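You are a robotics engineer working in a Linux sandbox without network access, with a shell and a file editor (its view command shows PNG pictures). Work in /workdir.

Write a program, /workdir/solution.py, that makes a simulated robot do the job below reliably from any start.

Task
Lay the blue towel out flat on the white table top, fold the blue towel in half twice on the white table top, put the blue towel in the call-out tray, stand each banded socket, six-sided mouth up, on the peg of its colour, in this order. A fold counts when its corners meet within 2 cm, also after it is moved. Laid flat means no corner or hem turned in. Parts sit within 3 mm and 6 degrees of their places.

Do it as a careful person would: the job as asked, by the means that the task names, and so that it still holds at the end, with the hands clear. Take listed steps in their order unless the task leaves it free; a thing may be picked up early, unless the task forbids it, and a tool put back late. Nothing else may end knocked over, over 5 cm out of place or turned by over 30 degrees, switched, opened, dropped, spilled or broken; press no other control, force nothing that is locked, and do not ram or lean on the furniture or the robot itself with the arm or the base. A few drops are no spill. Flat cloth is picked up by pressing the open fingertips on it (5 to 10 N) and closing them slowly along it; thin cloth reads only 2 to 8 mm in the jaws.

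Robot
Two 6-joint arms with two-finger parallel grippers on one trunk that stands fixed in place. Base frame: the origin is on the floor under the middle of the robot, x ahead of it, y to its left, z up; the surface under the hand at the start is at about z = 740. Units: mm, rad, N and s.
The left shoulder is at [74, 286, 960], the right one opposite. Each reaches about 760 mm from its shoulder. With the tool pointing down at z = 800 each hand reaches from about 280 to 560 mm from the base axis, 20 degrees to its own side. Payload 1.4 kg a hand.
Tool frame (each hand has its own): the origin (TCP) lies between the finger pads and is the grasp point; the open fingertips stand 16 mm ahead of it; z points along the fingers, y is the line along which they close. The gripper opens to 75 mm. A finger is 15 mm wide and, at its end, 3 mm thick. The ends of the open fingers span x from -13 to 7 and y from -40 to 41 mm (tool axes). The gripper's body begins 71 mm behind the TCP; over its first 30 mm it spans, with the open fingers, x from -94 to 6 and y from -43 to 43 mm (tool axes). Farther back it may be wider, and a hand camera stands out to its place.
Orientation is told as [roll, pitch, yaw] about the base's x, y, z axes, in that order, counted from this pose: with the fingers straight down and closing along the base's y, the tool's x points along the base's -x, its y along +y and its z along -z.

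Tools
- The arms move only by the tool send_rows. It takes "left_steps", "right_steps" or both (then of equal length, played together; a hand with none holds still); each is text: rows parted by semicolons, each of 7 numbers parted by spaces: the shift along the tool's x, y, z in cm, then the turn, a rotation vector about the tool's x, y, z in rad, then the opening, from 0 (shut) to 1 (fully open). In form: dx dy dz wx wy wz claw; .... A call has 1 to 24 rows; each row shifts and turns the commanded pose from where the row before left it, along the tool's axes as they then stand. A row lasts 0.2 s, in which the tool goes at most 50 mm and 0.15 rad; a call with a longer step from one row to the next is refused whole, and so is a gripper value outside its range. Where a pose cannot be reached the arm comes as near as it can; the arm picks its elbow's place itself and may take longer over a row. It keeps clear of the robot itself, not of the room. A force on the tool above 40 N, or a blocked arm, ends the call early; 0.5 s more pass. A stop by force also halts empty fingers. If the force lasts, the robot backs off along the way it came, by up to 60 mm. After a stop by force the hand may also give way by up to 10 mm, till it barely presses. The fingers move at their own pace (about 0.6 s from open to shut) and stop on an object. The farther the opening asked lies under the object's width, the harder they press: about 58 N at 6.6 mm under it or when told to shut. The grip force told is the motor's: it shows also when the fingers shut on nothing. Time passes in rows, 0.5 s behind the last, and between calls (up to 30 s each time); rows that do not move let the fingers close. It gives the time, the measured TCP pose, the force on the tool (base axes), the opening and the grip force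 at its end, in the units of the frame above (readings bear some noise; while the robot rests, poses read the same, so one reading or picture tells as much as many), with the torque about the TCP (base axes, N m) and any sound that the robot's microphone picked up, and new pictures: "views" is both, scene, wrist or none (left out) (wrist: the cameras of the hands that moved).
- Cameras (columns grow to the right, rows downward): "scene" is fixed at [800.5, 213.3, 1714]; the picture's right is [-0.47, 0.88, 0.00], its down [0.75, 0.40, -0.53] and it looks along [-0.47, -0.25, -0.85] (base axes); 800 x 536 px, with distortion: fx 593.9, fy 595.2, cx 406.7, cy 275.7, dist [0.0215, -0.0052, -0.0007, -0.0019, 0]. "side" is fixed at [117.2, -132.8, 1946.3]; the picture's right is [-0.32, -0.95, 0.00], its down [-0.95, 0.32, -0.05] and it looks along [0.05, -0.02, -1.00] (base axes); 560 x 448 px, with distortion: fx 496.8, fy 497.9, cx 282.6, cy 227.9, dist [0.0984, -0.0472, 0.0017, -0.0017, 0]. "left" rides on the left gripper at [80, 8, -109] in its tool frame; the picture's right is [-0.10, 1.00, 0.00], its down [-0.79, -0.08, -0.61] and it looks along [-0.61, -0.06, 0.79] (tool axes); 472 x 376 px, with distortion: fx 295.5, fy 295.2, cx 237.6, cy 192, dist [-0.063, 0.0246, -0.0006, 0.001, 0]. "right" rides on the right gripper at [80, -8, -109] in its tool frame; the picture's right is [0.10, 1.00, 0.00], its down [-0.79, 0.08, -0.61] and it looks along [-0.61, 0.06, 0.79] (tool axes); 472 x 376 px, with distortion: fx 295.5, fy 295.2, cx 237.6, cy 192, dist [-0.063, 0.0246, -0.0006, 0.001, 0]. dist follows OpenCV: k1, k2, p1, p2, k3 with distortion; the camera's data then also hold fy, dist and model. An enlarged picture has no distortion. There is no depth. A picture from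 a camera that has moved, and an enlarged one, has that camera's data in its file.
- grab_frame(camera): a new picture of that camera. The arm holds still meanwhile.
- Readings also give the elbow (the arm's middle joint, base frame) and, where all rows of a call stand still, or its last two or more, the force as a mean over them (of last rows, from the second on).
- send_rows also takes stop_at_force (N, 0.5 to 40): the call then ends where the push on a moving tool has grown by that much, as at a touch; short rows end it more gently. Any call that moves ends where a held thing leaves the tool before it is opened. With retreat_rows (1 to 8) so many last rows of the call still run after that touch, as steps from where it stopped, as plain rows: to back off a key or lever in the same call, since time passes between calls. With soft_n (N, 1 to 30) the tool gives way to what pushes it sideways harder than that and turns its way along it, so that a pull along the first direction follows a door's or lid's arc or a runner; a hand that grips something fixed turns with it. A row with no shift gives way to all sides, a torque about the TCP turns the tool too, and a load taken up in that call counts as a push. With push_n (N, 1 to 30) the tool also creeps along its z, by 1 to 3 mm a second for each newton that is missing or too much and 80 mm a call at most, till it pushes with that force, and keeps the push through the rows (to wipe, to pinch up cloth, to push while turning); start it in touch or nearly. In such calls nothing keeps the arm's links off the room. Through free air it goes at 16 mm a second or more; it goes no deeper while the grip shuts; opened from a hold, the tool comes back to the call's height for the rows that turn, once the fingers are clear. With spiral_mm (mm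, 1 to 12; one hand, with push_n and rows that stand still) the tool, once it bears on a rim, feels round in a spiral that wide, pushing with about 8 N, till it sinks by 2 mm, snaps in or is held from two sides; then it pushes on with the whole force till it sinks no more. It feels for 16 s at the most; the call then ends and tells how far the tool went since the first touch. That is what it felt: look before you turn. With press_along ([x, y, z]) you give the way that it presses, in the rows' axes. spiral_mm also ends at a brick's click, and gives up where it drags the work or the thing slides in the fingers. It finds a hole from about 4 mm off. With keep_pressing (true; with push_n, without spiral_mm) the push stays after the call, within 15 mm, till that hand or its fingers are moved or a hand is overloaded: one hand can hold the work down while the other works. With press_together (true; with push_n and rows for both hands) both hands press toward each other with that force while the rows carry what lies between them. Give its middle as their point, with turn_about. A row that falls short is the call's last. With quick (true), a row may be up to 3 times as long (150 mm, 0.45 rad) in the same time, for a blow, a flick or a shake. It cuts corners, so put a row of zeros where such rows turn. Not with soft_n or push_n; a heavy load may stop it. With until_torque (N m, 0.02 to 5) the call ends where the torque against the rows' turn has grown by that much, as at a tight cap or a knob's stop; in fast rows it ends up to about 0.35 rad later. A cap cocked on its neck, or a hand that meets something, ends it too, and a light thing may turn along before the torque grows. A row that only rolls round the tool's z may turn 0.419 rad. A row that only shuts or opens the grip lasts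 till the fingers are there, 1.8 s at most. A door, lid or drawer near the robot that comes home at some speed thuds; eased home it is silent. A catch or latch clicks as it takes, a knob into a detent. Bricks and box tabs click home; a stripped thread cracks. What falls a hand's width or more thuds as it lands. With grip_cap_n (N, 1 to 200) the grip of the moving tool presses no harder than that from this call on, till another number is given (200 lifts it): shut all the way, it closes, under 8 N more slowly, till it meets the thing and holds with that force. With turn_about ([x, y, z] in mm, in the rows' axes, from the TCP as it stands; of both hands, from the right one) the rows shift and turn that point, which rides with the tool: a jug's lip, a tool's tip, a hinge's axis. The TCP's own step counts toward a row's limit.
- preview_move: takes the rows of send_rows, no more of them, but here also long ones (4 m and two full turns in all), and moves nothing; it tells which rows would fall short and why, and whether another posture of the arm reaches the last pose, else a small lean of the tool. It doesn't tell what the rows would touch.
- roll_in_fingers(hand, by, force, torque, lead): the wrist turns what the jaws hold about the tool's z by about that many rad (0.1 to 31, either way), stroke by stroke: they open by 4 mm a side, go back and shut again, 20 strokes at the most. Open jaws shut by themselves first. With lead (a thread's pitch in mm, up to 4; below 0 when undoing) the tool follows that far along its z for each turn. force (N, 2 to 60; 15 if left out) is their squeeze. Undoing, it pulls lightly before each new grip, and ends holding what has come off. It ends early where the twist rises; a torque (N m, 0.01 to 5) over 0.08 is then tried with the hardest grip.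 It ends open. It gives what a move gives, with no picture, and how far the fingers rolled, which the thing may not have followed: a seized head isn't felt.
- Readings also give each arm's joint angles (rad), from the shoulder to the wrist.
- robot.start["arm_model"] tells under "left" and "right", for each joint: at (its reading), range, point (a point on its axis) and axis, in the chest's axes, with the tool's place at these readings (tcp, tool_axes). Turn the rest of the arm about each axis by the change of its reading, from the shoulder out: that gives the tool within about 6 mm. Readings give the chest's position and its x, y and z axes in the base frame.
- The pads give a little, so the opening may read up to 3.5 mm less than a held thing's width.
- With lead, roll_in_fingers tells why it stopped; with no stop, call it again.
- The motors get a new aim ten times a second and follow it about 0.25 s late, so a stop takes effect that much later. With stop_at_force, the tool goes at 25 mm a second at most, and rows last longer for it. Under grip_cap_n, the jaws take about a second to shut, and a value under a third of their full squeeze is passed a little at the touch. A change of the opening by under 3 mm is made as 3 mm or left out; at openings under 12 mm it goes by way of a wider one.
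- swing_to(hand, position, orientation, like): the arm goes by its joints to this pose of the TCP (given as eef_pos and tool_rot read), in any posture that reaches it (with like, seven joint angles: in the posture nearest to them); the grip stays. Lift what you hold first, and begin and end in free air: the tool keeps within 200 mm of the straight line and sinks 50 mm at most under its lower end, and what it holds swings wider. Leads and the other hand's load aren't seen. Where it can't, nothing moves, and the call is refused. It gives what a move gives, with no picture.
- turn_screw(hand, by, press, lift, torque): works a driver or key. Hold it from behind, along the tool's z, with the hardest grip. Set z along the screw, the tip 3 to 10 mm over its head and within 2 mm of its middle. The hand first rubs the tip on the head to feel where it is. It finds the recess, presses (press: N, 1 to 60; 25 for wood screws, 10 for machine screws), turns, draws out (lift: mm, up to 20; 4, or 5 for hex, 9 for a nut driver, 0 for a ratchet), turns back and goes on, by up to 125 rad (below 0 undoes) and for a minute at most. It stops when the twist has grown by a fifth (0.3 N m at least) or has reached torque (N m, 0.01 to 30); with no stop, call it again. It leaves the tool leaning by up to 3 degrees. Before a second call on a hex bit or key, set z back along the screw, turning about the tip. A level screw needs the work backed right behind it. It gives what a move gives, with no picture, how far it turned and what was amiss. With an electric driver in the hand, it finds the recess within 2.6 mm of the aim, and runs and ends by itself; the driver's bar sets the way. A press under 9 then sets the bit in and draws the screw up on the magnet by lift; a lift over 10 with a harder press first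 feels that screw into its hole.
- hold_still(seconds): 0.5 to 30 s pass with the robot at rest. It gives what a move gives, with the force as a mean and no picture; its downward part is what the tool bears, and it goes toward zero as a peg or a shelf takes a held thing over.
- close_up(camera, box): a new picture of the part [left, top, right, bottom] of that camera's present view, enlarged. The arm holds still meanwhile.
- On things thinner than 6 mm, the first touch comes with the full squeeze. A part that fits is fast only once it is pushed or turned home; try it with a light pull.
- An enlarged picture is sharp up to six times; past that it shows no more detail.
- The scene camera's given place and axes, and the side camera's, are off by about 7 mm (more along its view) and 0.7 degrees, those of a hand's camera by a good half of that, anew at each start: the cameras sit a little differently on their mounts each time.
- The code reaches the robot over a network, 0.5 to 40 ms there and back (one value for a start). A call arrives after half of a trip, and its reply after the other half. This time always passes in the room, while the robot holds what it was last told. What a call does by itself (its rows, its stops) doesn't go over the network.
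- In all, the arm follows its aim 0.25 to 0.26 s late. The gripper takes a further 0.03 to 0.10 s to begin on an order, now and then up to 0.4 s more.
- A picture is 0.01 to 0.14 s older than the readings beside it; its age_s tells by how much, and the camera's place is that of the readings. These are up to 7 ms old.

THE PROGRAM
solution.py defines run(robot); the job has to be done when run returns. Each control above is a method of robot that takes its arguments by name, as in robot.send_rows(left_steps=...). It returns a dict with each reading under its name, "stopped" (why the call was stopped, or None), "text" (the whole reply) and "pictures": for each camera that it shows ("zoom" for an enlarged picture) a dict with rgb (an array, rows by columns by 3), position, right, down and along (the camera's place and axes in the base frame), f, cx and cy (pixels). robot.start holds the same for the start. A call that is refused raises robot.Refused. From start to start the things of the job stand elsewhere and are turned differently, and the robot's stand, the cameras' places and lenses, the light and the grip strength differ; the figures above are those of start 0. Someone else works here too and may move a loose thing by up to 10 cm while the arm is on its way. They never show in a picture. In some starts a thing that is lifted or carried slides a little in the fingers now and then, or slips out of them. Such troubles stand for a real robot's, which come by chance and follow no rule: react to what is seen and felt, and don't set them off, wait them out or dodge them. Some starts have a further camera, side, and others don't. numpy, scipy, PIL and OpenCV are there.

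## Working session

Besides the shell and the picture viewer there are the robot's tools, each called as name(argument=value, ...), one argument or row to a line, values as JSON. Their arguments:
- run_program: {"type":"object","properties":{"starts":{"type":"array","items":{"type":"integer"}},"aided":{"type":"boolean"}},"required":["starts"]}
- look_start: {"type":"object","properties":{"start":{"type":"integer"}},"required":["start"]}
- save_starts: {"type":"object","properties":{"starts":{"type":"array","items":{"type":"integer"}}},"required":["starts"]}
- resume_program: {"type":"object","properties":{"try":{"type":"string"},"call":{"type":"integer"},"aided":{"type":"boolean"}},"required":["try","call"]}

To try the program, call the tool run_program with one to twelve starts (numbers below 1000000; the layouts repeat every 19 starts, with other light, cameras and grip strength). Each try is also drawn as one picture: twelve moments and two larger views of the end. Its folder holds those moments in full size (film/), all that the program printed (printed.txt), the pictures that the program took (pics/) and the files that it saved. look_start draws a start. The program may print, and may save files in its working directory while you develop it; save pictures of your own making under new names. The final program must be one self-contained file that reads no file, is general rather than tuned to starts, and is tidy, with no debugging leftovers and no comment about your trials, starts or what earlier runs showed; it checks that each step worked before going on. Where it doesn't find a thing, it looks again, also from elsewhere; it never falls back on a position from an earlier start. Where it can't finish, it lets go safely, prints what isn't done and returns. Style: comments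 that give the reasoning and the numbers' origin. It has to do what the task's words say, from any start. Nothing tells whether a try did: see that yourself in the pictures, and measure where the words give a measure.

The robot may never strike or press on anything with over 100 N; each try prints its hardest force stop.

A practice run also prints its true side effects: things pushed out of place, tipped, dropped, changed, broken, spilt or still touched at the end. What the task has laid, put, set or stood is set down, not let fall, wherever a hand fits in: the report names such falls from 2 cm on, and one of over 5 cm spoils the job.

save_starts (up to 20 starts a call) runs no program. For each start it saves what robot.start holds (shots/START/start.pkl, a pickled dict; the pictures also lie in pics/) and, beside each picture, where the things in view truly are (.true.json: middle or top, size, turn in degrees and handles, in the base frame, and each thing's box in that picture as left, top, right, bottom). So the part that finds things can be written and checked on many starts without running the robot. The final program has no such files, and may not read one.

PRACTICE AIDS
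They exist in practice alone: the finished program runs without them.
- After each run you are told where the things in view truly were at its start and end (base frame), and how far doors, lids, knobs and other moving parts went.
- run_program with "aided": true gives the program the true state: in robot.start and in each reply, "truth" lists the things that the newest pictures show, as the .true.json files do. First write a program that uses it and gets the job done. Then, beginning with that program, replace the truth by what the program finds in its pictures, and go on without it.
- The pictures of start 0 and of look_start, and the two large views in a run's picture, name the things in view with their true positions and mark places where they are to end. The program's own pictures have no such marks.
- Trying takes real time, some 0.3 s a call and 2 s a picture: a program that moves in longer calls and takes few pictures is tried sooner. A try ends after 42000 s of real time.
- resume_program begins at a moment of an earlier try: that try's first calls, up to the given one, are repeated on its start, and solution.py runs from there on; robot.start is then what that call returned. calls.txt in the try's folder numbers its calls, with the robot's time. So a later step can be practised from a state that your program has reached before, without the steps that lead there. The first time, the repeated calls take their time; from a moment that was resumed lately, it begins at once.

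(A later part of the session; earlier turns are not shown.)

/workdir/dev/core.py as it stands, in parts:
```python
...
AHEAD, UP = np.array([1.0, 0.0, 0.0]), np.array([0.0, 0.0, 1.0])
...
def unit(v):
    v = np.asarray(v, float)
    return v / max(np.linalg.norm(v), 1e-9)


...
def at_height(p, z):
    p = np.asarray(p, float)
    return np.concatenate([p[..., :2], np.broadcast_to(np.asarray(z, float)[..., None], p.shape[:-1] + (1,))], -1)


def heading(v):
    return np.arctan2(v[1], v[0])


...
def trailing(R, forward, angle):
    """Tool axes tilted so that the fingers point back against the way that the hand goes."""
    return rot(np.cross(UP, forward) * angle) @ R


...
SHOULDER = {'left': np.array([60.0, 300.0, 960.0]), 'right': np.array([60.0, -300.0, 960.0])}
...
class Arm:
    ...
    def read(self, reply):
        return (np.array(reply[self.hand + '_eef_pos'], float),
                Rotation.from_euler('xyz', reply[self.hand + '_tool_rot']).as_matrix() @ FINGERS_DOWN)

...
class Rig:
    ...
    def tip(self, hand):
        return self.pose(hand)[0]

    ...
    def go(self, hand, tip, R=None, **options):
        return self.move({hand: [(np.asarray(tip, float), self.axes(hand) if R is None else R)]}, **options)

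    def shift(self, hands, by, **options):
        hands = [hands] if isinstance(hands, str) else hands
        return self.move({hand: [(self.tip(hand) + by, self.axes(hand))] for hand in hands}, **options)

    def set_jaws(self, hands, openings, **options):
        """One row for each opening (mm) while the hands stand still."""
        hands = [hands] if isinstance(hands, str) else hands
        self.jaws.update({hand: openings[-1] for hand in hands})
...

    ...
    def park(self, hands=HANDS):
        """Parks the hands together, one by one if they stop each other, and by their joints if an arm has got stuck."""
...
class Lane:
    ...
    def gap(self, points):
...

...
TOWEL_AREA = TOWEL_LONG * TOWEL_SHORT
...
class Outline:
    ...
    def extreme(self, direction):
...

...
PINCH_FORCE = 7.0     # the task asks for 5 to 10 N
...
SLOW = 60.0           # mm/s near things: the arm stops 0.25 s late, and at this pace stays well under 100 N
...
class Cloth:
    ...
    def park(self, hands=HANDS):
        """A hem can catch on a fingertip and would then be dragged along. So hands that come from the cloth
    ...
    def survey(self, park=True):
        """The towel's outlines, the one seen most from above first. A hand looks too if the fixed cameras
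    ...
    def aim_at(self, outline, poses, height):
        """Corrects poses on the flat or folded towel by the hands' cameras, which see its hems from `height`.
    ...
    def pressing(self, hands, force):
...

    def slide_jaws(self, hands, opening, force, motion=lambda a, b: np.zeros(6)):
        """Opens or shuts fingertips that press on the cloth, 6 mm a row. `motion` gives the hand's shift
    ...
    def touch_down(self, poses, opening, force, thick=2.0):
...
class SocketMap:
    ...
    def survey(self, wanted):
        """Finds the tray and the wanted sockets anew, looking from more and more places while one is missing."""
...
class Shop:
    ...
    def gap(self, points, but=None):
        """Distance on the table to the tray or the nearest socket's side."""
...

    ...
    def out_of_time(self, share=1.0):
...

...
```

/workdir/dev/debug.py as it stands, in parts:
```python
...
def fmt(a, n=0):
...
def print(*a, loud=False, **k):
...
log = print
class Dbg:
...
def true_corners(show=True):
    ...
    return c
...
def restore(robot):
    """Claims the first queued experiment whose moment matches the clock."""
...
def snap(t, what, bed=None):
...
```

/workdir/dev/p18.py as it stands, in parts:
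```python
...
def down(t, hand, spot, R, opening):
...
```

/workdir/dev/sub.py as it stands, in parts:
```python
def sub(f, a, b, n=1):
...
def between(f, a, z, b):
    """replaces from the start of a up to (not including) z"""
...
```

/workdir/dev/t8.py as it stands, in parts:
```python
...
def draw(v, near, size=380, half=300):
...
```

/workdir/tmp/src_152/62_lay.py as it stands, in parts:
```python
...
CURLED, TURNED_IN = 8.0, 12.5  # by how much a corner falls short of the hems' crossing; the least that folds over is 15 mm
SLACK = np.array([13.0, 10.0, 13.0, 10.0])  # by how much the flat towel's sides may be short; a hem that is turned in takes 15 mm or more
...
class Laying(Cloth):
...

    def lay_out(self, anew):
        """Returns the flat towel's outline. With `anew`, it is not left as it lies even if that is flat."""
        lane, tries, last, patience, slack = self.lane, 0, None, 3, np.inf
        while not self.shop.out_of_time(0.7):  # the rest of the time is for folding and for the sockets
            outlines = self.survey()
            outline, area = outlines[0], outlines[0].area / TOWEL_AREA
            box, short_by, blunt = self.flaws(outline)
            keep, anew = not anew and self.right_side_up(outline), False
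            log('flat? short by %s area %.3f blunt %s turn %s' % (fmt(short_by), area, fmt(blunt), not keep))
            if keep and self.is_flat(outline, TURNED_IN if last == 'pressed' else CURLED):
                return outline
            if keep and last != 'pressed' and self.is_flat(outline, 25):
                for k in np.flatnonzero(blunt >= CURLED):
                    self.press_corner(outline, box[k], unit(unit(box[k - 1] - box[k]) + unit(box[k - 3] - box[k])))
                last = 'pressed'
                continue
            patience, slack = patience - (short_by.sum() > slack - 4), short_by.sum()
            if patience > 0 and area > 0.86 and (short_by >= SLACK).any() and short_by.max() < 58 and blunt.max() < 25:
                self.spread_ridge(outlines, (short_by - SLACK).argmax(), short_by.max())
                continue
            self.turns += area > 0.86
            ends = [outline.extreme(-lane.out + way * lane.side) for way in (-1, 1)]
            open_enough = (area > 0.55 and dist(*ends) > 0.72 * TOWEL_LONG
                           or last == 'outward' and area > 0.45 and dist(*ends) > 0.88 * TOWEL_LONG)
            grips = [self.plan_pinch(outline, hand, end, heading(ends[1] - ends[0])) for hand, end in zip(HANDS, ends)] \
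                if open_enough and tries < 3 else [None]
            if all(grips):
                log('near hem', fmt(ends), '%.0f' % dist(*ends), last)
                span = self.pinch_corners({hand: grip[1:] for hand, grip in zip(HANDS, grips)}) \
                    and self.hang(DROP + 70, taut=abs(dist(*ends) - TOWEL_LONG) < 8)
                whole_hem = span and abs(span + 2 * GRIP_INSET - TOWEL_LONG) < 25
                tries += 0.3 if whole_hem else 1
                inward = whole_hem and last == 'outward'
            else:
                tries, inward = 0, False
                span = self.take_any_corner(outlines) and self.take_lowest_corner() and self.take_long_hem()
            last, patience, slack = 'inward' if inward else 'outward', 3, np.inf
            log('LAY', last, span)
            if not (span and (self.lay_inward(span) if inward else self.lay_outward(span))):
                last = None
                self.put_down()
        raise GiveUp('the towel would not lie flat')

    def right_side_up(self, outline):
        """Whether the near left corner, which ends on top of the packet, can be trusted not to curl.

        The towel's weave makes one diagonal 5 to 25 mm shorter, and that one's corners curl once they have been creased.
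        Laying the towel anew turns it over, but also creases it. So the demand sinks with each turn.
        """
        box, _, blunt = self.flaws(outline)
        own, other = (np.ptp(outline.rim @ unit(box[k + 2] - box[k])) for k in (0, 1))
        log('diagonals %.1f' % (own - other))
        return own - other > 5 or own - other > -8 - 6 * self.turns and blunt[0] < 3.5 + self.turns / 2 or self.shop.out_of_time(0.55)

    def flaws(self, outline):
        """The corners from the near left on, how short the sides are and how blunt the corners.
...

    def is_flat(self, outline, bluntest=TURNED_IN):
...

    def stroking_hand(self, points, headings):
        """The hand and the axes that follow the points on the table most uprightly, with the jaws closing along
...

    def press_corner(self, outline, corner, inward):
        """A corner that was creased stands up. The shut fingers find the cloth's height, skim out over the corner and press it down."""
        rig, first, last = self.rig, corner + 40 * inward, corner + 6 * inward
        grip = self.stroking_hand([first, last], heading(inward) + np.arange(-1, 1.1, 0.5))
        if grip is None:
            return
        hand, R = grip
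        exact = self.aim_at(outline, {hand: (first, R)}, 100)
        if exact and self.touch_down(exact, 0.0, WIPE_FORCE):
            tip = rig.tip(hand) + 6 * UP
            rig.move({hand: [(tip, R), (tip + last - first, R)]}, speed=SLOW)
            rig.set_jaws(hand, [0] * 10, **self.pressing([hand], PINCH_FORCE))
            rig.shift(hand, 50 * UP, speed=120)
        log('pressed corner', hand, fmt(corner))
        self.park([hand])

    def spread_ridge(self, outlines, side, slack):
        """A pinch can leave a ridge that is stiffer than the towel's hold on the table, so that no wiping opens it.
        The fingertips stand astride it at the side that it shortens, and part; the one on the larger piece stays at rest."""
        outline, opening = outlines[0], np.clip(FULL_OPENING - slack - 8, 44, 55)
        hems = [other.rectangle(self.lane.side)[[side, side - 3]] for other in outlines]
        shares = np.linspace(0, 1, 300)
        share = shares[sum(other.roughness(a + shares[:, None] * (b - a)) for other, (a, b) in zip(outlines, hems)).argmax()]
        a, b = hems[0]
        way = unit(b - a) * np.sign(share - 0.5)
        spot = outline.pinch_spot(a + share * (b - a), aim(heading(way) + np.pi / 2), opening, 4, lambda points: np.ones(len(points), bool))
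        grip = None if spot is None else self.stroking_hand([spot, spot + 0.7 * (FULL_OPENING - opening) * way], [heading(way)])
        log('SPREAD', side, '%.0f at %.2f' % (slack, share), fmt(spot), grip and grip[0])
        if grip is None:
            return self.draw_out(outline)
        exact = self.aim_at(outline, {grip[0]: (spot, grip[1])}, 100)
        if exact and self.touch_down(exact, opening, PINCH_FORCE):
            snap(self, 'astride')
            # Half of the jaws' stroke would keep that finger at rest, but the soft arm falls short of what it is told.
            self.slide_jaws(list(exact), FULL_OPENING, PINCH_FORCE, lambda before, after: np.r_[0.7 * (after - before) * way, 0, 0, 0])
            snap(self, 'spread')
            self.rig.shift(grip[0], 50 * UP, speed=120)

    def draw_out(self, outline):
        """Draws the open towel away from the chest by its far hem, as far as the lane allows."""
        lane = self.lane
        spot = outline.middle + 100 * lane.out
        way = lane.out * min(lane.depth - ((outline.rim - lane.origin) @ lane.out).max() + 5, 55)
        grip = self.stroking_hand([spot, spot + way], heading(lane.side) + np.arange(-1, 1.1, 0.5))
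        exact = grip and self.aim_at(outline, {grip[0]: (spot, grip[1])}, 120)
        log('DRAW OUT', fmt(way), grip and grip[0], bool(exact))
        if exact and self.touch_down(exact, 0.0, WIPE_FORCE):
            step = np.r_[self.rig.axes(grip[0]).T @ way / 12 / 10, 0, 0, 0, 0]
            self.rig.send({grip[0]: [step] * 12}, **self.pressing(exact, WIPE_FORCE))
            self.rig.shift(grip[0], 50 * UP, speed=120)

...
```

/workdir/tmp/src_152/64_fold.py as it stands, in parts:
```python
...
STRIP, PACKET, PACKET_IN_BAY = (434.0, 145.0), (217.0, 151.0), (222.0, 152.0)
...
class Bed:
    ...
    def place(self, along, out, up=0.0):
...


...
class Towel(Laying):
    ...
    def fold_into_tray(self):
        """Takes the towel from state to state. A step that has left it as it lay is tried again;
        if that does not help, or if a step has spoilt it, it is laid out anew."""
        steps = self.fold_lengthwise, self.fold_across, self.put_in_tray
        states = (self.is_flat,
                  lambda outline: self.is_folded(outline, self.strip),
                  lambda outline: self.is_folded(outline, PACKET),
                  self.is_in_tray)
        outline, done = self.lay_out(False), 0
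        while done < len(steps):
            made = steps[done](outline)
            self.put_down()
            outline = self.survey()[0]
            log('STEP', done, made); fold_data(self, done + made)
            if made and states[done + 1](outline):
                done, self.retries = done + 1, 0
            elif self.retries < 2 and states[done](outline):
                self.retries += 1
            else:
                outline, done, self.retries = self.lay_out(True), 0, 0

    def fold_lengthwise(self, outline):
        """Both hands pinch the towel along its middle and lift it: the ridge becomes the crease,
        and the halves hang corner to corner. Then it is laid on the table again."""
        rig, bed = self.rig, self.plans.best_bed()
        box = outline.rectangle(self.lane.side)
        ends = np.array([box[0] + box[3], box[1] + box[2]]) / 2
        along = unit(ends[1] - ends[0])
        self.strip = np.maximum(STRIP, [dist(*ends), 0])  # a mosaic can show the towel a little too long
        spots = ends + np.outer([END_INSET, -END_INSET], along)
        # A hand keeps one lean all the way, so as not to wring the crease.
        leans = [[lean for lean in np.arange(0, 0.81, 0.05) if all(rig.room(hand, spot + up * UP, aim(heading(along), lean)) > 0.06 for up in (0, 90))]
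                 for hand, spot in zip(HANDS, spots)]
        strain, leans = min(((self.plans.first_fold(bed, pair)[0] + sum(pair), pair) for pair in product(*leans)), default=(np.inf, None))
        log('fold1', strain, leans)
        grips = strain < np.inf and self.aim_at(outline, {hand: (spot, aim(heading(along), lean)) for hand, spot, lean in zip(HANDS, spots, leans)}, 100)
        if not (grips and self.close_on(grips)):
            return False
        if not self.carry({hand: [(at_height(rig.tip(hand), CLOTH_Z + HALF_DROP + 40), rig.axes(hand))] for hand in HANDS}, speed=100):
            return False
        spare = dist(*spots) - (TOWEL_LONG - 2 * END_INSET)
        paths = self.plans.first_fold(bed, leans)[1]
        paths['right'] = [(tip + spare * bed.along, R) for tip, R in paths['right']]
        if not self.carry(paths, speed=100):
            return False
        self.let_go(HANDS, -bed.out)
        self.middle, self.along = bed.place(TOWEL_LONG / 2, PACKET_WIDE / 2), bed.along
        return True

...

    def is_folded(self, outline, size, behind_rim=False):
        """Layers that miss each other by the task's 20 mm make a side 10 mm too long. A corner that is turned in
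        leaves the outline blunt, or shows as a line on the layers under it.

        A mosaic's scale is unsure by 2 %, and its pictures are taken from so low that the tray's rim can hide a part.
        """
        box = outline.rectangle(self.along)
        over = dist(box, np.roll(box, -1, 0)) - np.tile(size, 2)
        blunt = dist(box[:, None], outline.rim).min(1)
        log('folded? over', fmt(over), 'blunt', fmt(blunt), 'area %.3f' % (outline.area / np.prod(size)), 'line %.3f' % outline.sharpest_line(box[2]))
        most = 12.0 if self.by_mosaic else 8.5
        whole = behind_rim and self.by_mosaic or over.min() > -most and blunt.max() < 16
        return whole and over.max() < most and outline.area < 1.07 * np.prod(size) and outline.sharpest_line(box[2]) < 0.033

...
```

```bash
cd /workdir/dev && python3 - <<'EOF'
import glob,re
rows=[]
for d in sorted(glob.glob('/workdir/runs/*_start*')):
    if int(d.split('/')[-1][:3])<110: continue
    try: L=open(d+'/log.txt').read().split('\n')
    except OSError: continue
    for i,l in enumerate(L):
        if l.startswith('RES state2') and 'd01' in l and L[i+1].startswith('folded?'):
            sp=max(map(float,l.split()[7::2])); s3=''
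            for j in range(i+1,len(L)):
                if L[j].startswith('RES'):
                    if L[j].startswith('RES state3'):
                        s3='-> %.0f '%max(map(float,L[j].split()[7::2]))+' '.join(x[8:] for x in L[j:j+6] if x.startswith('folded?'))
                    break
            if sp<60: rows.append((sp,d[-11:].replace('_start','/'),L[i+1][8:],s3))
for r in sorted(rows): print('%2.0f'%r[0],*r[1:])
EOF
```

```text
 7 124/25 over [-3,-2,0,-1] blunt [3,5,5,4] area 0.987 -> 5 over [-4,-2,-2,-2] blunt [2,4,4,4] area 0.984
 7 152/50 over [-1,-1,0,-3] blunt [4,3,2,3] area 0.993 line 0.008 -> 8 over [-1,0,0,-2] blunt [4,4,2,3] area 0.998 line 0.011
 8 124/36 over [0,1,0,0] blunt [7,7,3,1] area 1.004 -> 6 over [-1,2,0,1] blunt [7,4,3,2] area 1.012
 9 131/60 over [-1,0,0,-2] blunt [4,2,6,3] area 0.998 line 0.013 -> 10 over [0,4,2,1] blunt [5,2,5,3] area 1.028 line 0.011
10 124/33 over [-1,-1,-1,-3] blunt [6,3,2,4] area 0.993 -> 9 over [-1,0,-1,-2] blunt [3,3,2,4] area 0.999
10 131/71 over [-2,-1,1,0] blunt [4,2,5,6] area 1.004 line 0.007 -> 7 over [-1,0,0,0] blunt [4,3,3,4] area 1.008 line 0.008
10 152/66 over [0,-2,1,-2] blunt [4,3,3,4] area 0.997 line 0.010 -> 10 over [0,-1,0,-2] blunt [2,3,2,5] area 0.998 line 0.008
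13 147/38 over [-1,-2,0,-2] blunt [6,4,2,3] area 0.996 line 0.011 -> 12 over [0,2,2,-1] blunt [5,4,3,3] area 1.015 line 0.012
14 124/29 over [-2,-2,0,-1] blunt [5,11,2,1] area 0.990 -> 12 over [1,2,2,2] blunt [7,3,2,2] area 1.030
14 131/66 over [1,-2,2,-1] blunt [5,2,3,6] area 1.003 line 0.009 -> 14 over [-2,-1,0,-2] blunt [1,3,3,6] area 0.993 line 0.008
14 131/72 over [0,2,2,0] blunt [4,3,5,2] area 1.021 line 0.008 -> 13 over [1,4,3,1] blunt [5,4,6,3] area 1.035 line 0.007
15 124/30 over [1,6,1,-1] blunt [4,3,3,4] area 1.029 -> 15 over [-2,3,-3,-2] blunt [1,4,3,6] area 0.998
15 147/47 over [4,-3,3,-1] blunt [5,1,6,1] area 1.022 line 0.006 -> 14 over [-4,4,-12,-9] blunt [1,2,11,29] area 0.952 line 0.008 over [1,5,-7,-8] blunt [1,2,11,29] area 0.981 line 0.008
15 152/48 over [-1,-3,-1,-1] blunt [3,0,5,2] area 0.998 line 0.013 -> 13 over [-3,3,0,1] blunt [5,4,5,1] area 1.015 line 0.014
16 147/40 over [8,-1,9,-2] blunt [4,7,2,3] area 1.036 line 0.010 
17 124/19 over [-2,0,-1,-2] blunt [4,8,1,2] area 0.997 -> 15 over [-3,2,0,-3] blunt [3,5,2,2] area 0.996
17 124/20 over [1,2,2,0] blunt [8,3,4,8] area 1.018 -> 13 over [-4,-1,-2,-1] blunt [2,5,2,6] area 0.989
17 151/49 over [-2,-1,-1,-1] blunt [3,4,3,6] area 0.995 line 0.010 -> 15 over [4,1,4,-1] blunt [4,7,3,7] area 1.023 line 0.009
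18 124/27 over [0,4,-1,-2] blunt [7,7,2,4] area 1.009 -> 14 over [-1,6,-2,-1] blunt [5,6,3,3] area 1.015
18 131/81 over [-2,5,-3,-1] blunt [3,6,9,2] area 1.006 line 0.008 -> 17 over [-2,7,-2,1] blunt [4,6,7,2] area 1.024 line 0.007
20 124/32 over [-1,6,-7,6] blunt [9,8,2,15] area 1.005 -> 18 over [-3,8,-4,7] blunt [6,8,5,10] area 1.026
22 147/44 over [-2,-3,2,-3] blunt [5,3,9,6] area 0.986 line 0.010 -> 17 over [2,0,1,-1] blunt [3,3,8,8] area 1.007 line 0.009
22 152/43 over [2,3,1,-1] blunt [3,12,13,5] area 1.009 line 0.008 -> 20 over [-4,7,0,-1] blunt [0,11,11,7] area 1.008 line 0.007
23 152/83 over [-2,-1,3,-4] blunt [1,4,12,4] area 0.987 line 0.010 -> 22 over [-2,-1,1,-3] blunt [0,4,8,8] area 0.991 line 0.009
24 124/37 over [1,10,3,2] blunt [6,1,10,5] area 1.053 
28 131/57 over [-1,10,1,-2] blunt [6,12,2,3] area 1.030 line 0.007 
35 147/48 over [-1,-1,-3,-2] blunt [5,3,2,4] area 0.991 line 0.013 -> 9 over [0,0,1,2] blunt [5,8,3,2] area 1.015 line 0.013
45 152/47 over [12,0,19,3] blunt [5,9,23,0] area 1.070 line 0.033 
```

```bash
cd /workdir/dev && for s in 41 52 57 66 43 47; do echo == $s; grep -E "^SPREAD|^DRAW|^flat\?|^SNAP astride" ../runs/152_start$s/log.txt | grep -B1 -A2 -E "^SPREAD" | grep -v "^--" | sed -e 's/flat? short by//; s/area.*//; s/     towel//; s/\]\] .*/]]/' | tr '\n' ' ' | sed -e 's/SPREAD/\n  SPREAD/g' | cut -c1-200; echo; done
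```

```text
== 41
 [14,3,-1,51]  
  SPREAD 3 51 at 0.91 [293,-204,742] right SNAP astride 300 [[498,-200,743],[268,-237,748],[157,-595,741],[452,-635,741]]  [16,3,-3,46]  
  SPREAD 3 46 at 0.91 [269,-205,742] right SNAP astride 317 [[477,-189,743],[245,-240,748],[159,-598,741],[455,-627,741]]  [20,3,-2,42]  
  SPREAD 3 42 at 0.92 [230,-213,742] None DRAW OUT [55,-5,0] right True  [17,1,0,36]  
  SPREAD 3 36 at 0.90 [277,-215,742] right SNAP astride 347 [[495,-185,743],[254,-248,748],[204,-616,741],[498,-622,741]]  [17,0,-2,34]  
  SPREAD 3 34 at 0.89 [249,-221,742] None DRAW OUT [22,-2,0] right True  [17,0,0,35]  
  SPREAD 3 35 at 0.89 [263,-222,742] right SNAP astride 377 [[480,-177,743],[243,-253,748],[218,-625,741],[513,-613,741]]  [17,0,-2,33]  

== 52
 [-1,27,4,0]  
  SPREAD 1 27 at 0.25 [285,-392,742] right SNAP astride 160 [[533,10,741],[239,28,741],[217,-407,741],[486,-417,752]]  [-1,3,5,3]   [-4,53,0,24]  
  SPREAD 1 53 at 0.14 [222,-399,742] None DRAW OUT [55,0,0] right True  [8,38,-2,19]  
  SPREAD 1 38 at 0.09 [256,-392,742] None DRAW OUT [55,0,0] right True  [10,22,-2,19]  
  SPREAD 1 22 at 0.06 [282,-389,742] right SNAP astride 257 [[338,17,741],[590,-24,741],[517,-451,741],[269,-400,741]]  [2,20,-3,22]  
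  SPREAD 3 22 at 0.55 [444,-15,742] left SNAP astride 274 [[340,21,741],[590,-36,741],[495,-458,741],[245,-400,741]]  [3,23,-4,45]  
  SPREAD 3 45 at 0.50 [438,-12,742] left SNAP astride 290 [[338,16,741],[562,-18,741],[499,-448,741],[246,-405,741]]  [6,25,-2,43]  
  SPREAD 3 43 at 0.39 [439,-14,742] right SNAP astride 306 [[322,13,741],[535,-5,741],[504,-438,741],[247,-411,741]]  [0,25,0,40]  
  SPREAD 3 40 at 0.48 [441,-13,742] left SNAP astride 323 [[334,18,741],[561,-17,741],[502,-441,741],[249,-410,741]]  [0,24,2,25]  
  SPREAD 3 25 at 0.56 [445,-19,742] left SNAP astride 339 [[351,20,741],[593,-43,741],[497,-456,741],[251,-405,741]]  [4,25,-4,42]   [5,40,1,14]  
  SPREAD 1 40 at 0.13 [257,-375,742] None DRAW OUT [55,0,0] right True  [29,36,3,2]  
  SPREAD 1 36 at 0.90 [478,-392,742] right SNAP astride 423 [[538,24,743],[250,26,741],[290,-368,741],[505,-410,741]]  [13,34,0,4]  
  SPREAD 1 34 at 0.91 [509,-395,742] right SNAP astride 438 [[537,26,743],[251,24,741],[316,-386,741],[537,-409,741]]  [14,38,0,4]  
  SPREAD 1 38 at 0.91 [505,-395,742] right SNAP astride 453 [[537,26,743],[251,24,741],[316,-386,741],[533,-409,741]]  [13,37,1,4]  

== 57
 [7,44,0,3]  
  SPREAD 1 44 at 0.15 [273,-532,742] right SNAP astride 398 [[243,-547,740],[486,-567,741],[524,-136,741],[235,-127,760]]  [7,16,0,3]  
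  SPREAD 1 16 at 0.13 [255,-529,742] right SNAP astride 413 [[211,-541,741],[486,-567,741],[524,-136,741],[234,-127,760]]  [9,1,-1,2]   [-1,1,1,22]  
  SPREAD 3 22 at 0.76 [293,-148,742] right SNAP astride 485 [[551,-541,748],[259,-569,741],[231,-133,745],[481,-130,741]]  [5,1,1,3]   [0,5,-1,38]  
  SPREAD 3 38 at 0.86 [266,-133,742] right SNAP astride 569 [[260,-561,741],[552,-513,741],[482,-87,741],[254,-148,740]]  [2,8,0,38]  
  SPREAD 3 38 at 0.13 [418,-95,742] None DRAW OUT [55,3,0] right True  [7,0,1,38]  
  SPREAD 3 38 at 0.15 [449,-92,742] None DRAW OUT [43,2,0] right True  [8,0,0,26]  
  SPREAD 3 26 at 0.94 [283,-146,742] right SNAP astride 611 [[336,-560,741],[621,-488,741],[511,-80,741],[259,-161,740]]  [7,-1,2,19]  
  SPREAD 3 19 at 0.94 [263,-155,742] right SNAP astride 627 [[340,-567,741],[622,-480,741],[494,-80,741],[237,-173,740]]  [1,0,1,20]  
  SPREAD 3 20 at 0.10 [445,-95,742] None DRAW OUT [15,1,0] right True  [4,0,3,20]  

== 66
 [5,47,0,4]  
  SPREAD 1 47 at 0.12 [168,-576,742] right SNAP astride 266 [[199,-166,741],[483,-244,741],[367,-659,745],[136,-592,741]]  [15,14,0,3]  
  SPREAD 1 15 at 0.24 [172,-582,742] right SNAP astride 281 [[201,-164,741],[483,-244,741],[367,-659,744],[99,-576,741]]  [14,0,-1,3]  
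  SPREAD 0 14 at 0.65 [144,-423,742] None DRAW OUT [55,-5,0] right True  [15,3,-1,4]  
  SPREAD 0 15 at 0.82 [167,-503,742] right SNAP astride 309 [[249,-172,741],[528,-254,741],[404,-669,744],[128,-573,741]]  [0,0,-2,1]   [-3,27,-2,20]  
  SPREAD 1 27 at 0.07 [198,-583,742] right SNAP astride 385 [[477,-184,743],[218,-162,741],[184,-594,740],[437,-617,743]]  [0,22,-3,22]  
  SPREAD 1 22 at 0.08 [167,-575,742] right SNAP astride 400 [[477,-195,743],[218,-161,741],[154,-585,740],[408,-627,743]]  [2,22,-4,23]  
  SPREAD 3 23 at 0.92 [232,-174,742] None DRAW OUT [55,-5,0] right True  [1,22,-3,18]  
  SPREAD 1 22 at 0.38 [255,-587,742] right SNAP astride 428 [[521,-219,743],[266,-167,741],[172,-582,741],[421,-643,743]]  [4,37,-3,20]   [15,58,-1,3]  
  SPREAD 1 58 at 0.13 [184,-592,742] right SNAP astride 516 [[200,-172,741],[487,-245,747],[371,-664,748],[156,-606,742]]  [9,55,-2,3]  
  SPREAD 1 55 at 0.12 [156,-584,742] right SNAP astride 531 [[203,-168,741],[488,-254,746],[345,-667,747],[125,-588,740]]  [29,48,-2,2]  
  SPREAD 1 48 at 0.09 [130,-557,742] right SNAP astride 546 [[211,-160,741],[489,-266,746],[315,-667,747],[97,-570,741]]  [27,45,-1,2]  
  SPREAD 1 45 at 0.15 [110,-548,742] right SNAP astride 561 [[222,-151,741],[489,-279,746],[283,-665,747],[71,-547,741]]  [14,13,-2,2]  
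  SPREAD 1 14 at 0.15 [90,-539,742] right SNAP astride 576 [[223,-150,741],[489,-279,746],[283,-665,747],[40,-518,741]]  [18,0,-2,2]  
  SPREAD 0 18 at 0.53 [156,-348,742] None DRAW OUT [55,-5,0] right True  [10,0,-1,1]  

== 43
 [13,3,4,1]  
  SPREAD 0 13 at 0.39 [218,-410,742] right SNAP astride 211 [[199,-247,741],[493,-245,741],[486,-674,741],[196,-666,741]]  [2,5,8,1]   [0,0,-2,30]  
  SPREAD 3 30 at 0.77 [259,-256,742] right SNAP astride 343 [[202,-246,741],[461,-235,741],[492,-665,741],[196,-680,741]]  [-3,0,-1,0]  

== 47
 [1,3,-9,22]  
  SPREAD 3 22 at 0.93 [240,-188,742] None DRAW OUT [55,-5,0] right True  [8,1,-8,4]  
```

```bash
cd /workdir/dev && cat sub.py; grep -n "def trailing" -A6 ../src/*.py; grep -n "def least_lean" -A10 ../src/30_rig.py; grep -n "def tip" -A5 ../src/30_rig.py; grep -n "def extreme" -A6 ../src/50_outline.py; grep -n "class Lane" -A50 ../src/45_table.py
```

```text
def sub(f, a, b, n=1):
    f = '/workdir/src/' + f if '/' not in f else f
    s = open(f).read(); assert s.count(a) >= 1, (f, a[:60]); open(f, 'w').write(s.replace(a, b, n))
def between(f, a, z, b):
    """replaces from the start of a up to (not including) z"""
    f = '/workdir/src/' + f if '/' not in f else f
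    s = open(f).read(); i = s.index(a); j = s.index(z, i + 1) if z else len(s); open(f, 'w').write(s[:i] + b + s[j:])
../src/10_geometry.py:63:def trailing(R, forward, angle):
../src/10_geometry.py-64-    """Tool axes tilted so that the fingers point back against the way that the hand goes."""
../src/10_geometry.py-65-    return rot(np.cross(UP, forward) * angle) @ R
../src/10_geometry.py-66-
../src/10_geometry.py-67-
../src/10_geometry.py-68-# Link lengths and joint ranges as robot.start["arm_model"] gives them. The joints are taken as
../src/10_geometry.py-69-# base turn, shoulder, elbow, wrist pitch, wrist yaw and roll.
329:    def least_lean(self, hand, points, yaw):
330-        """The least lean with which level jaws reach all the points, or None."""
331-        for lean in list(np.arange(0, 0.85, 0.05)) + [-0.1, -0.2, -0.3]:
332-            if all(self.room(hand, point, aim(yaw, lean)) > 0.06 for point in points):
333-                return lean
334-        return None
100:    def tip(self, hand):
101-        return self.pose(hand)[0]
102-
103-    def axes(self, hand):
104-        return self.pose(hand)[1]
105-
64:    def extreme(self, direction):
65-        return self.rim[(self.rim @ direction).argmax()]
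66-
67-    def corners(self, jutting=True):
68-        """The points that jut out, or else the notches. A true corner is a sharp right angle between
69-        straight hems; the end of a fold seldom is."""
70-        rim = ndimage.gaussian_filter1d(self.rim, 1.0, axis=0, mode='wrap')
35:class Lane:
36-    """Where the towel is laid out: from its near left corner, `out` runs away from the robot and
37-    `side` to the right. The left hand holds the left end, the right hand the right end."""
38-
39-    def __init__(self, rail, edge, sockets):
40-        x, y, yaw = (a.reshape(-1, 1) for a in np.meshgrid(np.arange(195.0, 400, 10), np.arange(-450.0, 450, 10),
41-                                                           np.arange(-0.6, 0.61, 0.05)))
42-        origin = np.c_[x, y, 0 * x + CLOTH_Z]
43-        out, side = np.c_[np.cos(yaw), np.sin(yaw), 0 * x], np.c_[np.sin(yaw), -np.cos(yaw), 0 * x]
44-        near_left, far_left = origin, origin + TOWEL_SHORT * out
45-        near_right, far_right = near_left + TOWEL_DIAGONAL * side, far_left + TOWEL_DIAGONAL * side
46-        corners = np.array([near_left, far_left, near_right, far_right])
47-        beside = np.abs(rail.local(corners)[..., 1]).min(0) - TRAY_Y
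48-        one_side = np.ptp(np.sign(rail.local(corners)[..., 1]), axis=0) == 0
49-        # The gripper's body needs 30 mm before the chest; the hem between the hands needs none.
50-        passing = origin + side * np.clip((CHEST[0, 1] - y) / side[:, 1:2], 0, TOWEL_DIAGONAL)
51-        fits = one_side & (beside > 45) & (edge.depth(corners).min(0) > 30) & (passing[:, 0] > CHEST[1, 0])
52-        # Held up, the towel may meet the table as far out as the tray and the left arm's 725 mm allow.
53-        runs = np.arange(TOWEL_SHORT, LONGEST_RUN, 5)[:, None, None]
54-        depths = TOWEL_SHORT + 5 * np.cumprod((rail.tray_gap(origin + runs * out) > 25)
55-                                              & (dist(origin + runs * out + 15 * side, SHOULDER['left']) < 725), 0).sum(0)
56-        # The near corners are pinched, which takes 100 mm more of the reach than letting go does.
57-        strain = np.max([dist(near_left, SHOULDER['left']) + 100, dist(far_left, SHOULDER['left']),
58-                         dist(near_right, SHOULDER['right']) + 60, dist(far_right, SHOULDER['right']), dist(far_left, SHOULDER['right'])], 0)
59-        cost = np.maximum(strain, 560) + 0.1 * strain - depths + 60 * np.abs(yaw[:, 0]) + 1e4 * ~fits
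60-        for socket in sockets:  # one that stands in the way has to be moved first
61-            cost = cost + 8 * (self.gap_of(socket - origin, out, side) < SOCKET_BERTH)
62-        best = cost.argmin()
63-        if not fits[best]:
64-            raise GiveUp('there is no room on the table to lay the towel out')
65-        self.origin, self.out, self.side, self.depth = origin[best], out[best], side[best], depths[best]
66-
67-    @staticmethod
68-    def gap_of(offset, out, side):
69-        u, v = (offset * out).sum(-1), (offset * side).sum(-1)
70-        return np.hypot(u - np.clip(u, 0, TOWEL_SHORT), v - np.clip(v, 0, TOWEL_DIAGONAL))
71-
72-    def gap(self, points):
73-        return self.gap_of(points - self.origin, self.out, self.side)
74-
75-    def place(self, out, side, height=0.0):
76-        return self.origin + out * self.out + side * self.side + height * UP
77-
78-
```

```bash
cd /workdir/runs && for d in 124_* 131_* 147_* 151_* 152_*; do [ -f $d/log.txt ] && grep -E "^towel begins|^fold1|^     towel|^folded" $d/log.txt | awk -v d=$d '/^towel begins/{o=$7} /^     towel/{c=$2} /^fold1/{if($2!="inf"){f=$0; cc=c; w=1}} /^folded/{if(w){gsub(/np.float64/,"",f); print d,o,cc,substr(f,1,70),$5; w=0}}'; done | sed -E 's/([0-9]\.[0-9]{2})[0-9]+/\1/g'
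```

```text
124_start19 [195,-130,742] [[453,-582,741],[188,-526,741],[210,-115,742],[503,-153,741]] fold1 0.60 ((0.30), (0.0)) [3,1,4,5]
124_start20 [195,-150,742] [[200,-148,741],[495,-158,741],[489,-589,746],[198,-579,741]] fold1 0.63 ((0.4), (0.0)) [5,1,3,5]
124_start25 [195,0,742] [[522,-424,741],[225,-415,741],[237,20,744],[530,10,741]] fold1 0.0 ((0.0), (0.0)) [3,1,3,4]
124_start27 [195,-140,742] [[233,-120,741],[522,-119,741],[536,-551,741],[240,-555,741]] fold1 0.58 ((0.35), (0.0)) [1,0,3,5]
124_start29 [195,-180,742] [[425,-636,741],[145,-601,741],[188,-167,743],[479,-210,741]] fold1 0.68 ((0.5), (0.0)) [4,4,7,6]
124_start30 [195,0,742] [[537,-402,741],[243,-408,748],[225,24,743],[514,22,749]] fold1 0.01 ((0.0), (0.0)) [0,0,3,6]
124_start32 [195,-190,742] [[199,-165,741],[490,-192,741],[464,-621,743],[169,-599,746]] fold1 0.61 ((0.45), (0.0)) [5,2,2,8]
124_start33 [195,0,742] [[232,26,741],[528,14,741],[510,-414,752],[218,-409,741]] fold1 0.0 ((0.0), (0.0)) [2,0,3,2]
124_start36 [195,-160,742] [[204,-153,741],[495,-132,741],[532,-562,741],[244,-590,741]] fold1 0.63 ((0.30), (0.0)) [2,1,2,5]
124_start37 [195,0,742] [[252,-420,741],[546,-398,749],[521,28,741],[225,15,741]] fold1 0.01 ((0.0), (0.0)) [2,0,3,2]
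124_start37 [195,0,742] [[501,43,743],[223,-5,762],[257,-428,741],[547,-386,751]] fold1 0.01 ((0.0), (0.0)) [1,1,6,4]
131_start57 [195,-140,742] [[541,-555,741],[250,-553,741],[230,-127,741],[524,-125,741]] fold1 0.58 ((0.35), (0.0)) [2,3,2,4]
131_start60 [195,-180,742] [[445,-627,741],[153,-590,741],[203,-157,741],[493,-202,747]] fold1 0.6 ((0.45), (0.0)) [2,1,5,5]
131_start66 [195,-180,742] [[200,-161,741],[487,-199,750],[452,-623,745],[178,-580,741]] fold1 0.6 ((0.45), (0.0)) [1,4,6,4]
131_start71 [195,0,742] [[514,-423,741],[220,-413,741],[233,22,742],[518,10,741]] fold1 0.01 ((0.0), (0.0)) [1,1,2,4]
131_start72 [205,-10,742] [[237,10,741],[532,9,741],[538,-425,742],[242,-426,741]] fold1 0.01 ((0.0), (0.0)) [2,2,3,5]
131_start81 [195,-250,742] [[485,-685,741],[201,-671,750],[205,-243,747],[491,-257,755]] fold1 0.9 ((0.75), (0.0)) [5,1,7,5]
147_start38 [195,-140,742] [[214,-132,741],[507,-157,741],[484,-586,746],[202,-564,754]] fold1 0.58 ((0.35), (0.0)) [2,2,4,6]
147_start40 [195,0,742] [[223,-422,741],[520,-422,741],[521,14,741],[225,15,744]] fold1 0.01 ((0.0), (0.0)) [2,5,3,1]
147_start44 [195,0,742] [[514,4,741],[227,14,741],[217,-422,741],[513,-425,741]] fold1 0.0 ((0.0), (0.0)) [1,0,2,6]
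147_start47 [195,-180,742] [[444,-611,741],[149,-587,741],[189,-159,743],[474,-183,743]] fold1 0.58 ((0.4), (0.0)) [1,1,4,1]
147_start48 [195,-200,742] [[189,-188,741],[482,-211,741],[454,-642,743],[167,-601,757]] fold1 0.68 ((0.55), (0.0)) [5,2,5,4]
151_start49 [195,0,742] [[503,-14,743],[209,-10,742],[195,-443,741],[486,-445,741]] fold1 0.01 ((0.0), (0.0)) [2,0,8,2]
152_start43 [195,-250,742] [[170,-248,741],[465,-235,741],[490,-664,741],[197,-681,741]] fold1 0.81 ((0.60), (0.0)) [13,1,5,4]
152_start47 [195,-180,742] [[492,-191,744],[197,-170,742],[160,-596,741],[451,-624,741]] fold1 0.6 ((0.45), (0.0)) [6,4,10,6]
152_start48 [195,-200,742] [[469,-620,741],[179,-613,741],[182,-179,741],[475,-189,742]] fold1 0.63 ((0.45), (0.0)) [4,3,6,4]
152_start50 [195,0,742] [[236,20,741],[531,2,741],[507,-424,743],[214,-408,742]] fold1 0.01 ((0.0), (0.0)) [1,1,4,4]
152_start54 [195,-140,742] [[212,-558,741],[504,-573,741],[529,-141,741],[232,-131,742]] fold1 0.61 ((0.4), (0.0)) [2,1,9,3]
152_start66 [195,-180,742] [[199,-169,741],[493,-193,746],[457,-625,749],[166,-602,741]] fold1 0.68 ((0.5), (0.0)) [1,0,4,3]
152_start83 [195,-170,742] [[485,-178,742],[197,-144,742],[150,-577,741],[441,-598,741]] fold1 0.6 ((0.4), (0.0)) [1,1,7,5]
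```

```bash
cd /workdir/dev && python3 - <<'EOF'
from sub import *
between('62_lay.py', '    def lay_out(self, anew):', "            ends = [outline.extreme(-lane.out + way * lane.side)", '''    def lay_out(self, anew):
        """Returns the flat towel's outline. With `anew`, it is not left as it lies even if that is flat."""
        lane, tries, last = self.lane, 0, None
        patience, least_slack, presses = 3, np.inf, 0
        while not self.shop.out_of_time(0.7):  # the rest of the time is for folding and for the sockets
            outlines = self.survey()
            outline, area = outlines[0], outlines[0].area / TOWEL_AREA
            box, short_by, blunt = self.flaws(outline)
            keep, anew = not anew and self.right_side_up(outline), False
            log('flat? short by %s area %.3f blunt %s turn %s' % (fmt(short_by), area, fmt(blunt), not keep))
            if keep and self.is_flat(outline, TURNED_IN if presses else CURLED):
                return outline
            if area > 0.86 and short_by.max() < 58 and blunt.max() < 28:
                patience, least_slack = patience - (short_by.sum() > least_slack - 4), min(short_by.sum(), least_slack)
                if patience > 0 and (short_by >= SLACK).any():
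                    self.spread_ridge(outlines, (short_by - SLACK).argmax(), short_by.max())
                    continue
                # This is also done before the towel is turned over, since a corner that curls up now would then be tucked under.
                if not presses and blunt.max() >= CURLED:
                    for k in np.flatnonzero(blunt >= CURLED):
                        self.open_corner(outline, box[k], unit(unit(box[k] - box[k - 1]) + unit(box[k] - box[k - 3])))
                    presses += 1
                    continue
                self.turns += 1
''')
sub('62_lay.py', "            last, patience, slack = 'inward' if inward else 'outward', 3, np.inf\n", "            last, patience, least_slack, presses = 'inward' if inward else 'outward', 3, np.inf, 0\n")
sub('62_lay.py', "own - other > -8 - 6 * self.turns and blunt[0] < 3.5 + self.turns / 2", "own - other > -2 - 1.5 * self.turns and blunt[0] < 4.5 + self.turns / 2")
between('62_lay.py', '    def press_corner(', '    def spread_ridge(', '''    def open_corner(self, outline, corner, outward):
        """A corner that was creased stands up or lies over, and is stiffer than the towel's hold on the table.
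        So one fingertip pins the towel while the other, a little higher, pushes the corner open and then presses it down."""
        rig, opening, last = self.rig, 46.0, corner - 6 * outward  # a corner that lies over reaches 35 mm in
        grip = self.stroking_hand([last - opening * outward, last - opening / 2 * outward], heading(outward) + np.arange(-0.6, 0.7, 0.3))
        if grip is None:
            return
        hand, R = grip
        way = R[:, 1] * np.sign(R[:, 1] @ outward)
        exact = self.aim_at(outline, {hand: (last - opening * way, trailing(R, way, -0.25))}, 100)
        if exact and self.touch_down(exact, 0.0, PINCH_FORCE):
            self.slide_jaws([hand], opening, PINCH_FORCE, lambda before, after: np.r_[(after - before) * (0.6 * way + UP / 8), 0, 0, 0])
            snap(self, 'opened')
            rig.go(hand, rig.tip(hand) + 2 * UP, trailing(R, way, 0.1), speed=SLOW)
            rig.set_jaws(hand, [opening] * 10, **self.pressing([hand], PINCH_FORCE))
            snap(self, 'pressing')
            rig.shift(hand, 50 * UP, speed=120)
        log('pressed corner', hand, fmt(corner), fmt(way, 2), bool(exact))
        self.park([hand])

''')
sub('62_lay.py', '''        if grip is None:
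            return self.draw_out(outline)
''', '''        if grip is None:  # too near the chest
            room = lane.depth + 5 - ((outline.rim - lane.origin) @ lane.out).max()
            return self.draw(outline, outline.middle + 100 * lane.out, min(room, 55) * lane.out)
''')
sub('62_lay.py', "        outline, opening = outlines[0], np.clip(", "        lane, outline, opening = self.lane, outlines[0], np.clip(")
between('62_lay.py', '    def draw_out(', '        exact = grip and self.aim_at(', '''    def draw(self, outline, spot, way):
        """Draws the open towel along with the shut fingertips, by a spot near its leading hem."""
        grip = self.stroking_hand([spot, spot + way], heading(self.lane.side) + np.arange(-1.5, 1.6, 0.5))
''')
sub('64_fold.py', '''        log('fold1', strain, leans)
        grips = strain < np.inf and self.aim_at(''', '''        log('fold1', strain, leans)
        if leans is None or leans[0] > 0.57 and not self.retries:  # leaning more, the left hand bends the crease's end
            ways = np.outer((50, 35, 20), unit(at_height(SHOULDER['left'] - spots[0], 0)))
            self.draw(outline, ends[0] + 45 * along, next((way for way in ways if self.shop.gap(outline.rim + way).min() > 8), ways[-1]))
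            return False
        grips = self.aim_at(''')
sub('64_fold.py', "                  lambda outline: self.is_folded(outline, PACKET),", "                  lambda outline: self.is_folded(outline, PACKET, loose_corner=8.5),")
sub('64_fold.py', '''    def is_folded(self, outline, size, behind_rim=False):
        """Layers that miss each other by the task's 20 mm make a side 10 mm too long. A corner that is turned in
        leaves the outline blunt, or shows as a line on the layers under it.
''', '''    def is_folded(self, outline, size, loose_corner=16.0, behind_rim=False):
        """Layers that miss each other by the task's 20 mm make a side 10 mm too long or, if they are turned against
        each other, leave the loose corners 9 mm blunt. A corner that is turned in leaves the outline blunter still,
        or shows as a line on the layers under it.
''')
sub('64_fold.py', "over.min() > -most and blunt.max() < 16\n", "over.min() > -most and blunt.max() < 16 and blunt[2] < loose_corner\n")
EOF
cat > p55.py <<'EOF'
@guarded
def run(robot):
    rig, shop, q = restore(robot); t = Towel(shop); t.middle = t.lane.place(150, 216)
    print('towel begins at', Dbg.n, 't', 'lane', fmt(shop.lane.origin), fmt(shop.lane.out, 2))
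    def state(what):
        o = t.survey()[0]; box, short, blunt = t.flaws(o); print(what, fmt(true_corners(False)), fmt(short), fmt(blunt), '#%d' % Dbg.n, loud=True); return o, box
    outline, box = state('start'); k = q['k']
    outward = unit(unit(box[k] - box[k - 1]) + unit(box[k] - box[k - 3]))
    if q.get('spoil'):
        hand, R = t.stroking_hand([box[k] - 25 * outward, box[k] - 45 * outward], heading(outward) + np.arange(-0.6, 0.7, 0.3))
        way = R[:, 1] * np.sign(R[:, 1] @ outward)
        exact = t.aim_at(outline, {hand: (box[k] - 25 * way, trailing(R, way, -0.15))}, 100)
        t.touch_down(exact, 60.0, 7.0)
        t.slide_jaws([hand], 28.0, 7.0, lambda a, b: np.r_[(b - a) * 0.5 * way, 0, 0, 0])
        rig.go(hand, rig.tip(hand) + 2 * UP, trailing(R, way, 0.1), speed=SLOW)
        rig.set_jaws(hand, [28.0] * 10, **t.pressing([hand], PINCH_FORCE))
        rig.shift(hand, 50 * UP, speed=120)
        outline, box = state('spoilt')
    t.open_corner(outline, box[k], outward)
    outline, box = state('opened')
    if q.get('draw'):
        ends = np.array([box[0] + box[3], box[1] + box[2]]) / 2
        t.draw(outline, ends[0] + 45 * unit(ends[1] - ends[0]), 50 * np.array([-0.5, 0.86, 0]))
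        state('drawn')
EOF
cd .. && ./build.sh dev/p55.py && cd dev && python3 smoke.py; python3 q.py 131_start72 163 "k=0,spoil=1,draw=1,loud=1"
```

```text
undefined ['a', 'b', 'k', 'way', 'x', 'xs', 'y', 'ys', 'z', 'zs']
attrs []nothing queued
```

resume_program(
  try="131_start72",
  call=163,
  aided=true,
)

```text
start 72: the program ran to its end; ended at 386 s after 47 calls; force stops 0; side effects: none; picture: runs/154_start72/film.png
truly, at the start (base frame, mm): blue towel middle [383.0, 101.0, 765.0], its own corners [[455.0, 214.0, 743.0], [404.0, 139.0, 741.0], [330.0, -45.0, 742.0], [309.0, 132.0, 741.0]], 21% lying open; white table top top [500.0, -170.0, 740.0], turned 90.0 degrees; call-out tray top [479.0, 380.0, 744.0], turned -90.0 degrees; red banded socket middle [272.0, 468.0, 755.0], turned -108.0 degrees; blue banded socket middle [237.0, 223.0, 755.0], turned 94.0 degrees; green banded socket middle [232.0, 360.0, 755.0], turned -119.0 degrees; yellow banded socket middle [271.0, 330.0, 755.0], turned 13.0 degrees; purple banded socket middle [200.0, 59.0, 755.0], turned 52.0 degrees; orange banded socket middle [213.0, 506.0, 755.0], turned -102.0 degrees; white banded socket middle [231.0, 300.0, 755.0], turned 97.0 degrees; black banded socket middle [272.0, 516.0, 755.0], turned -73.0 degrees; pink banded socket middle [204.0, 450.0, 755.0], turned -109.0 degrees; call-out tray middle [445.0, 380.0, 754.0], turned -90.0 degrees
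truly, at the end (base frame, mm): blue towel middle [371.0, -158.0, 741.0], its own corners [[497.0, 73.0, 741.0], [213.0, 37.0, 754.0], [247.0, -391.0, 741.0], [536.0, -352.0, 741.0]], 100% lying open; white table top top [500.0, -170.0, 740.0], turned 90.0 degrees; call-out tray top [479.0, 380.0, 744.0], turned -90.0 degrees; red banded socket middle [272.0, 468.0, 755.0], turned -108.0 degrees; blue banded socket middle [237.0, 223.0, 755.0], turned 94.0 degrees; green banded socket middle [232.0, 360.0, 755.0], turned -119.0 degrees; yellow banded socket middle [271.0, 330.0, 755.0], turned 13.0 degrees; purple banded socket middle [225.0, 162.0, 755.0], turned 18.0 degrees; orange banded socket middle [213.0, 506.0, 755.0], turned -102.0 degrees; white banded socket middle [231.0, 300.0, 755.0], turned 97.0 degrees; black banded socket middle [272.0, 516.0, 755.0], turned -73.0 degrees; pink banded socket middle [204.0, 450.0, 755.0], turned -109.0 degrees
EXP {'run': '131_start72', 'call': 163, 'k': 0, 'spoil': 1, 'draw': 1, 'loud': 1}
start [[534,23,741],[248,13,755],[245,-416,741],[537,-401,741]] [-3,2,4,-2] [10,2,6,2] #165
spoilt [[528,29,741],[246,10,754],[244,-415,741],[536,-397,741]] [-3,3,2,-2] [12,1,5,1] #180
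opened [[526,30,741],[240,13,755],[244,-415,741],[536,-397,741]] [-3,3,1,-2] [10,2,6,2] #197
drawn [[499,72,741],[214,37,754],[246,-391,741],[536,-353,741]] [-5,4,0,-1] [10,1,6,1] #210
```

```bash
cd /workdir && sed -n '/survey at 180/,/survey at 197/p' runs/154_start72/log.txt | cut -c1-170; ls runs/154_start72 | grep jpg | tr '\n' ' '; python3 - <<'EOF'
import cv2, numpy as np, glob
fs=sorted(f for f in glob.glob('/workdir/runs/154_start72/v*.jpg') if 181<=int(f.split('/')[-1][1:4])<=195)
ims=[cv2.resize(cv2.imread(f),(660,480),interpolation=cv2.INTER_CUBIC) for f in fs]
cv2.imwrite('/workdir/tmp/a.png',np.hstack(ims)); print(fs)
EOF
```

```text
survey at 180 2
     towel [[528,29,741],[246,10,754],[244,-415,741],[536,-397,741]] 1.0 top 754.0 apart ['293', '527']
spoilt [[528,29,741],[246,10,754],[244,-415,741],[536,-397,741]] [-3,3,2,-2] [12,1,5,1] #180
  #181 t342 r23 l [298,-24,853] F[-2,1,0] o74.9 g0 
as_seen [-3.069,0.006,-0.007,-0.002] 52 1.00
  #184 t344 r3 l [265,-15,784] F[3,-2,1] o0.0 g38 
  #185 t346 r3 l [266,-15,753] F[0,0,2] o0.0 g37 
  #186 t346 r1 l [266,-15,747] F[0,1,3] o0.0 g37 
  #187 t348 r8 l [265,-16,743] F[0,1,10] o0.0 g37 
  #188 t351 r11 l [244,-1,749] F[4,0,11] o45.8 g0 
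SNAP opened 189     towel [[526,30,741],[239,11,755],[244,-415,741],[536,-397,741]] 1.0 top 755.0 apart ['293', '527']
  #190 t352 r3 l [247,4,744] F[4,-3,-1] o46.1 g0 
  #191 t355 r10 l [246,4,743] F[1,3,9] o46.1 g0 
SNAP pressing 192     towel [[526,30,741],[240,13,755],[244,-415,741],[536,-397,741]] 1.0 top 755.0 apart ['293', '527']
  #193 t356 r3 l [246,5,791] F[2,-4,-3] o46.1 g0 
pressed corner left [232,21,742] [-0.71,0.7,0.0] True
  #194 t358 r9 l [248,3,1078] F[0,0,-2] o74.9 g0 
  #195 t363 r20 l [-100,569,942] F[3,-5,-2] o74.9 g0 
survey at 197 2
v164_scene.jpg v165_side.jpg v168_left.jpg v179_scene.jpg v180_side.jpg v183_left.jpg v189_scene.jpg v192_scene.jpg v196_scene.jpg v197_side.jpg v200_left.jpg v209_scene.jpg v210_side.jpg ['/workdir/runs/154_start72/v183_left.jpg', '/workdir/runs/154_start72/v189_scene.jpg', '/workdir/runs/154_start72/v192_scene.jpg']
```

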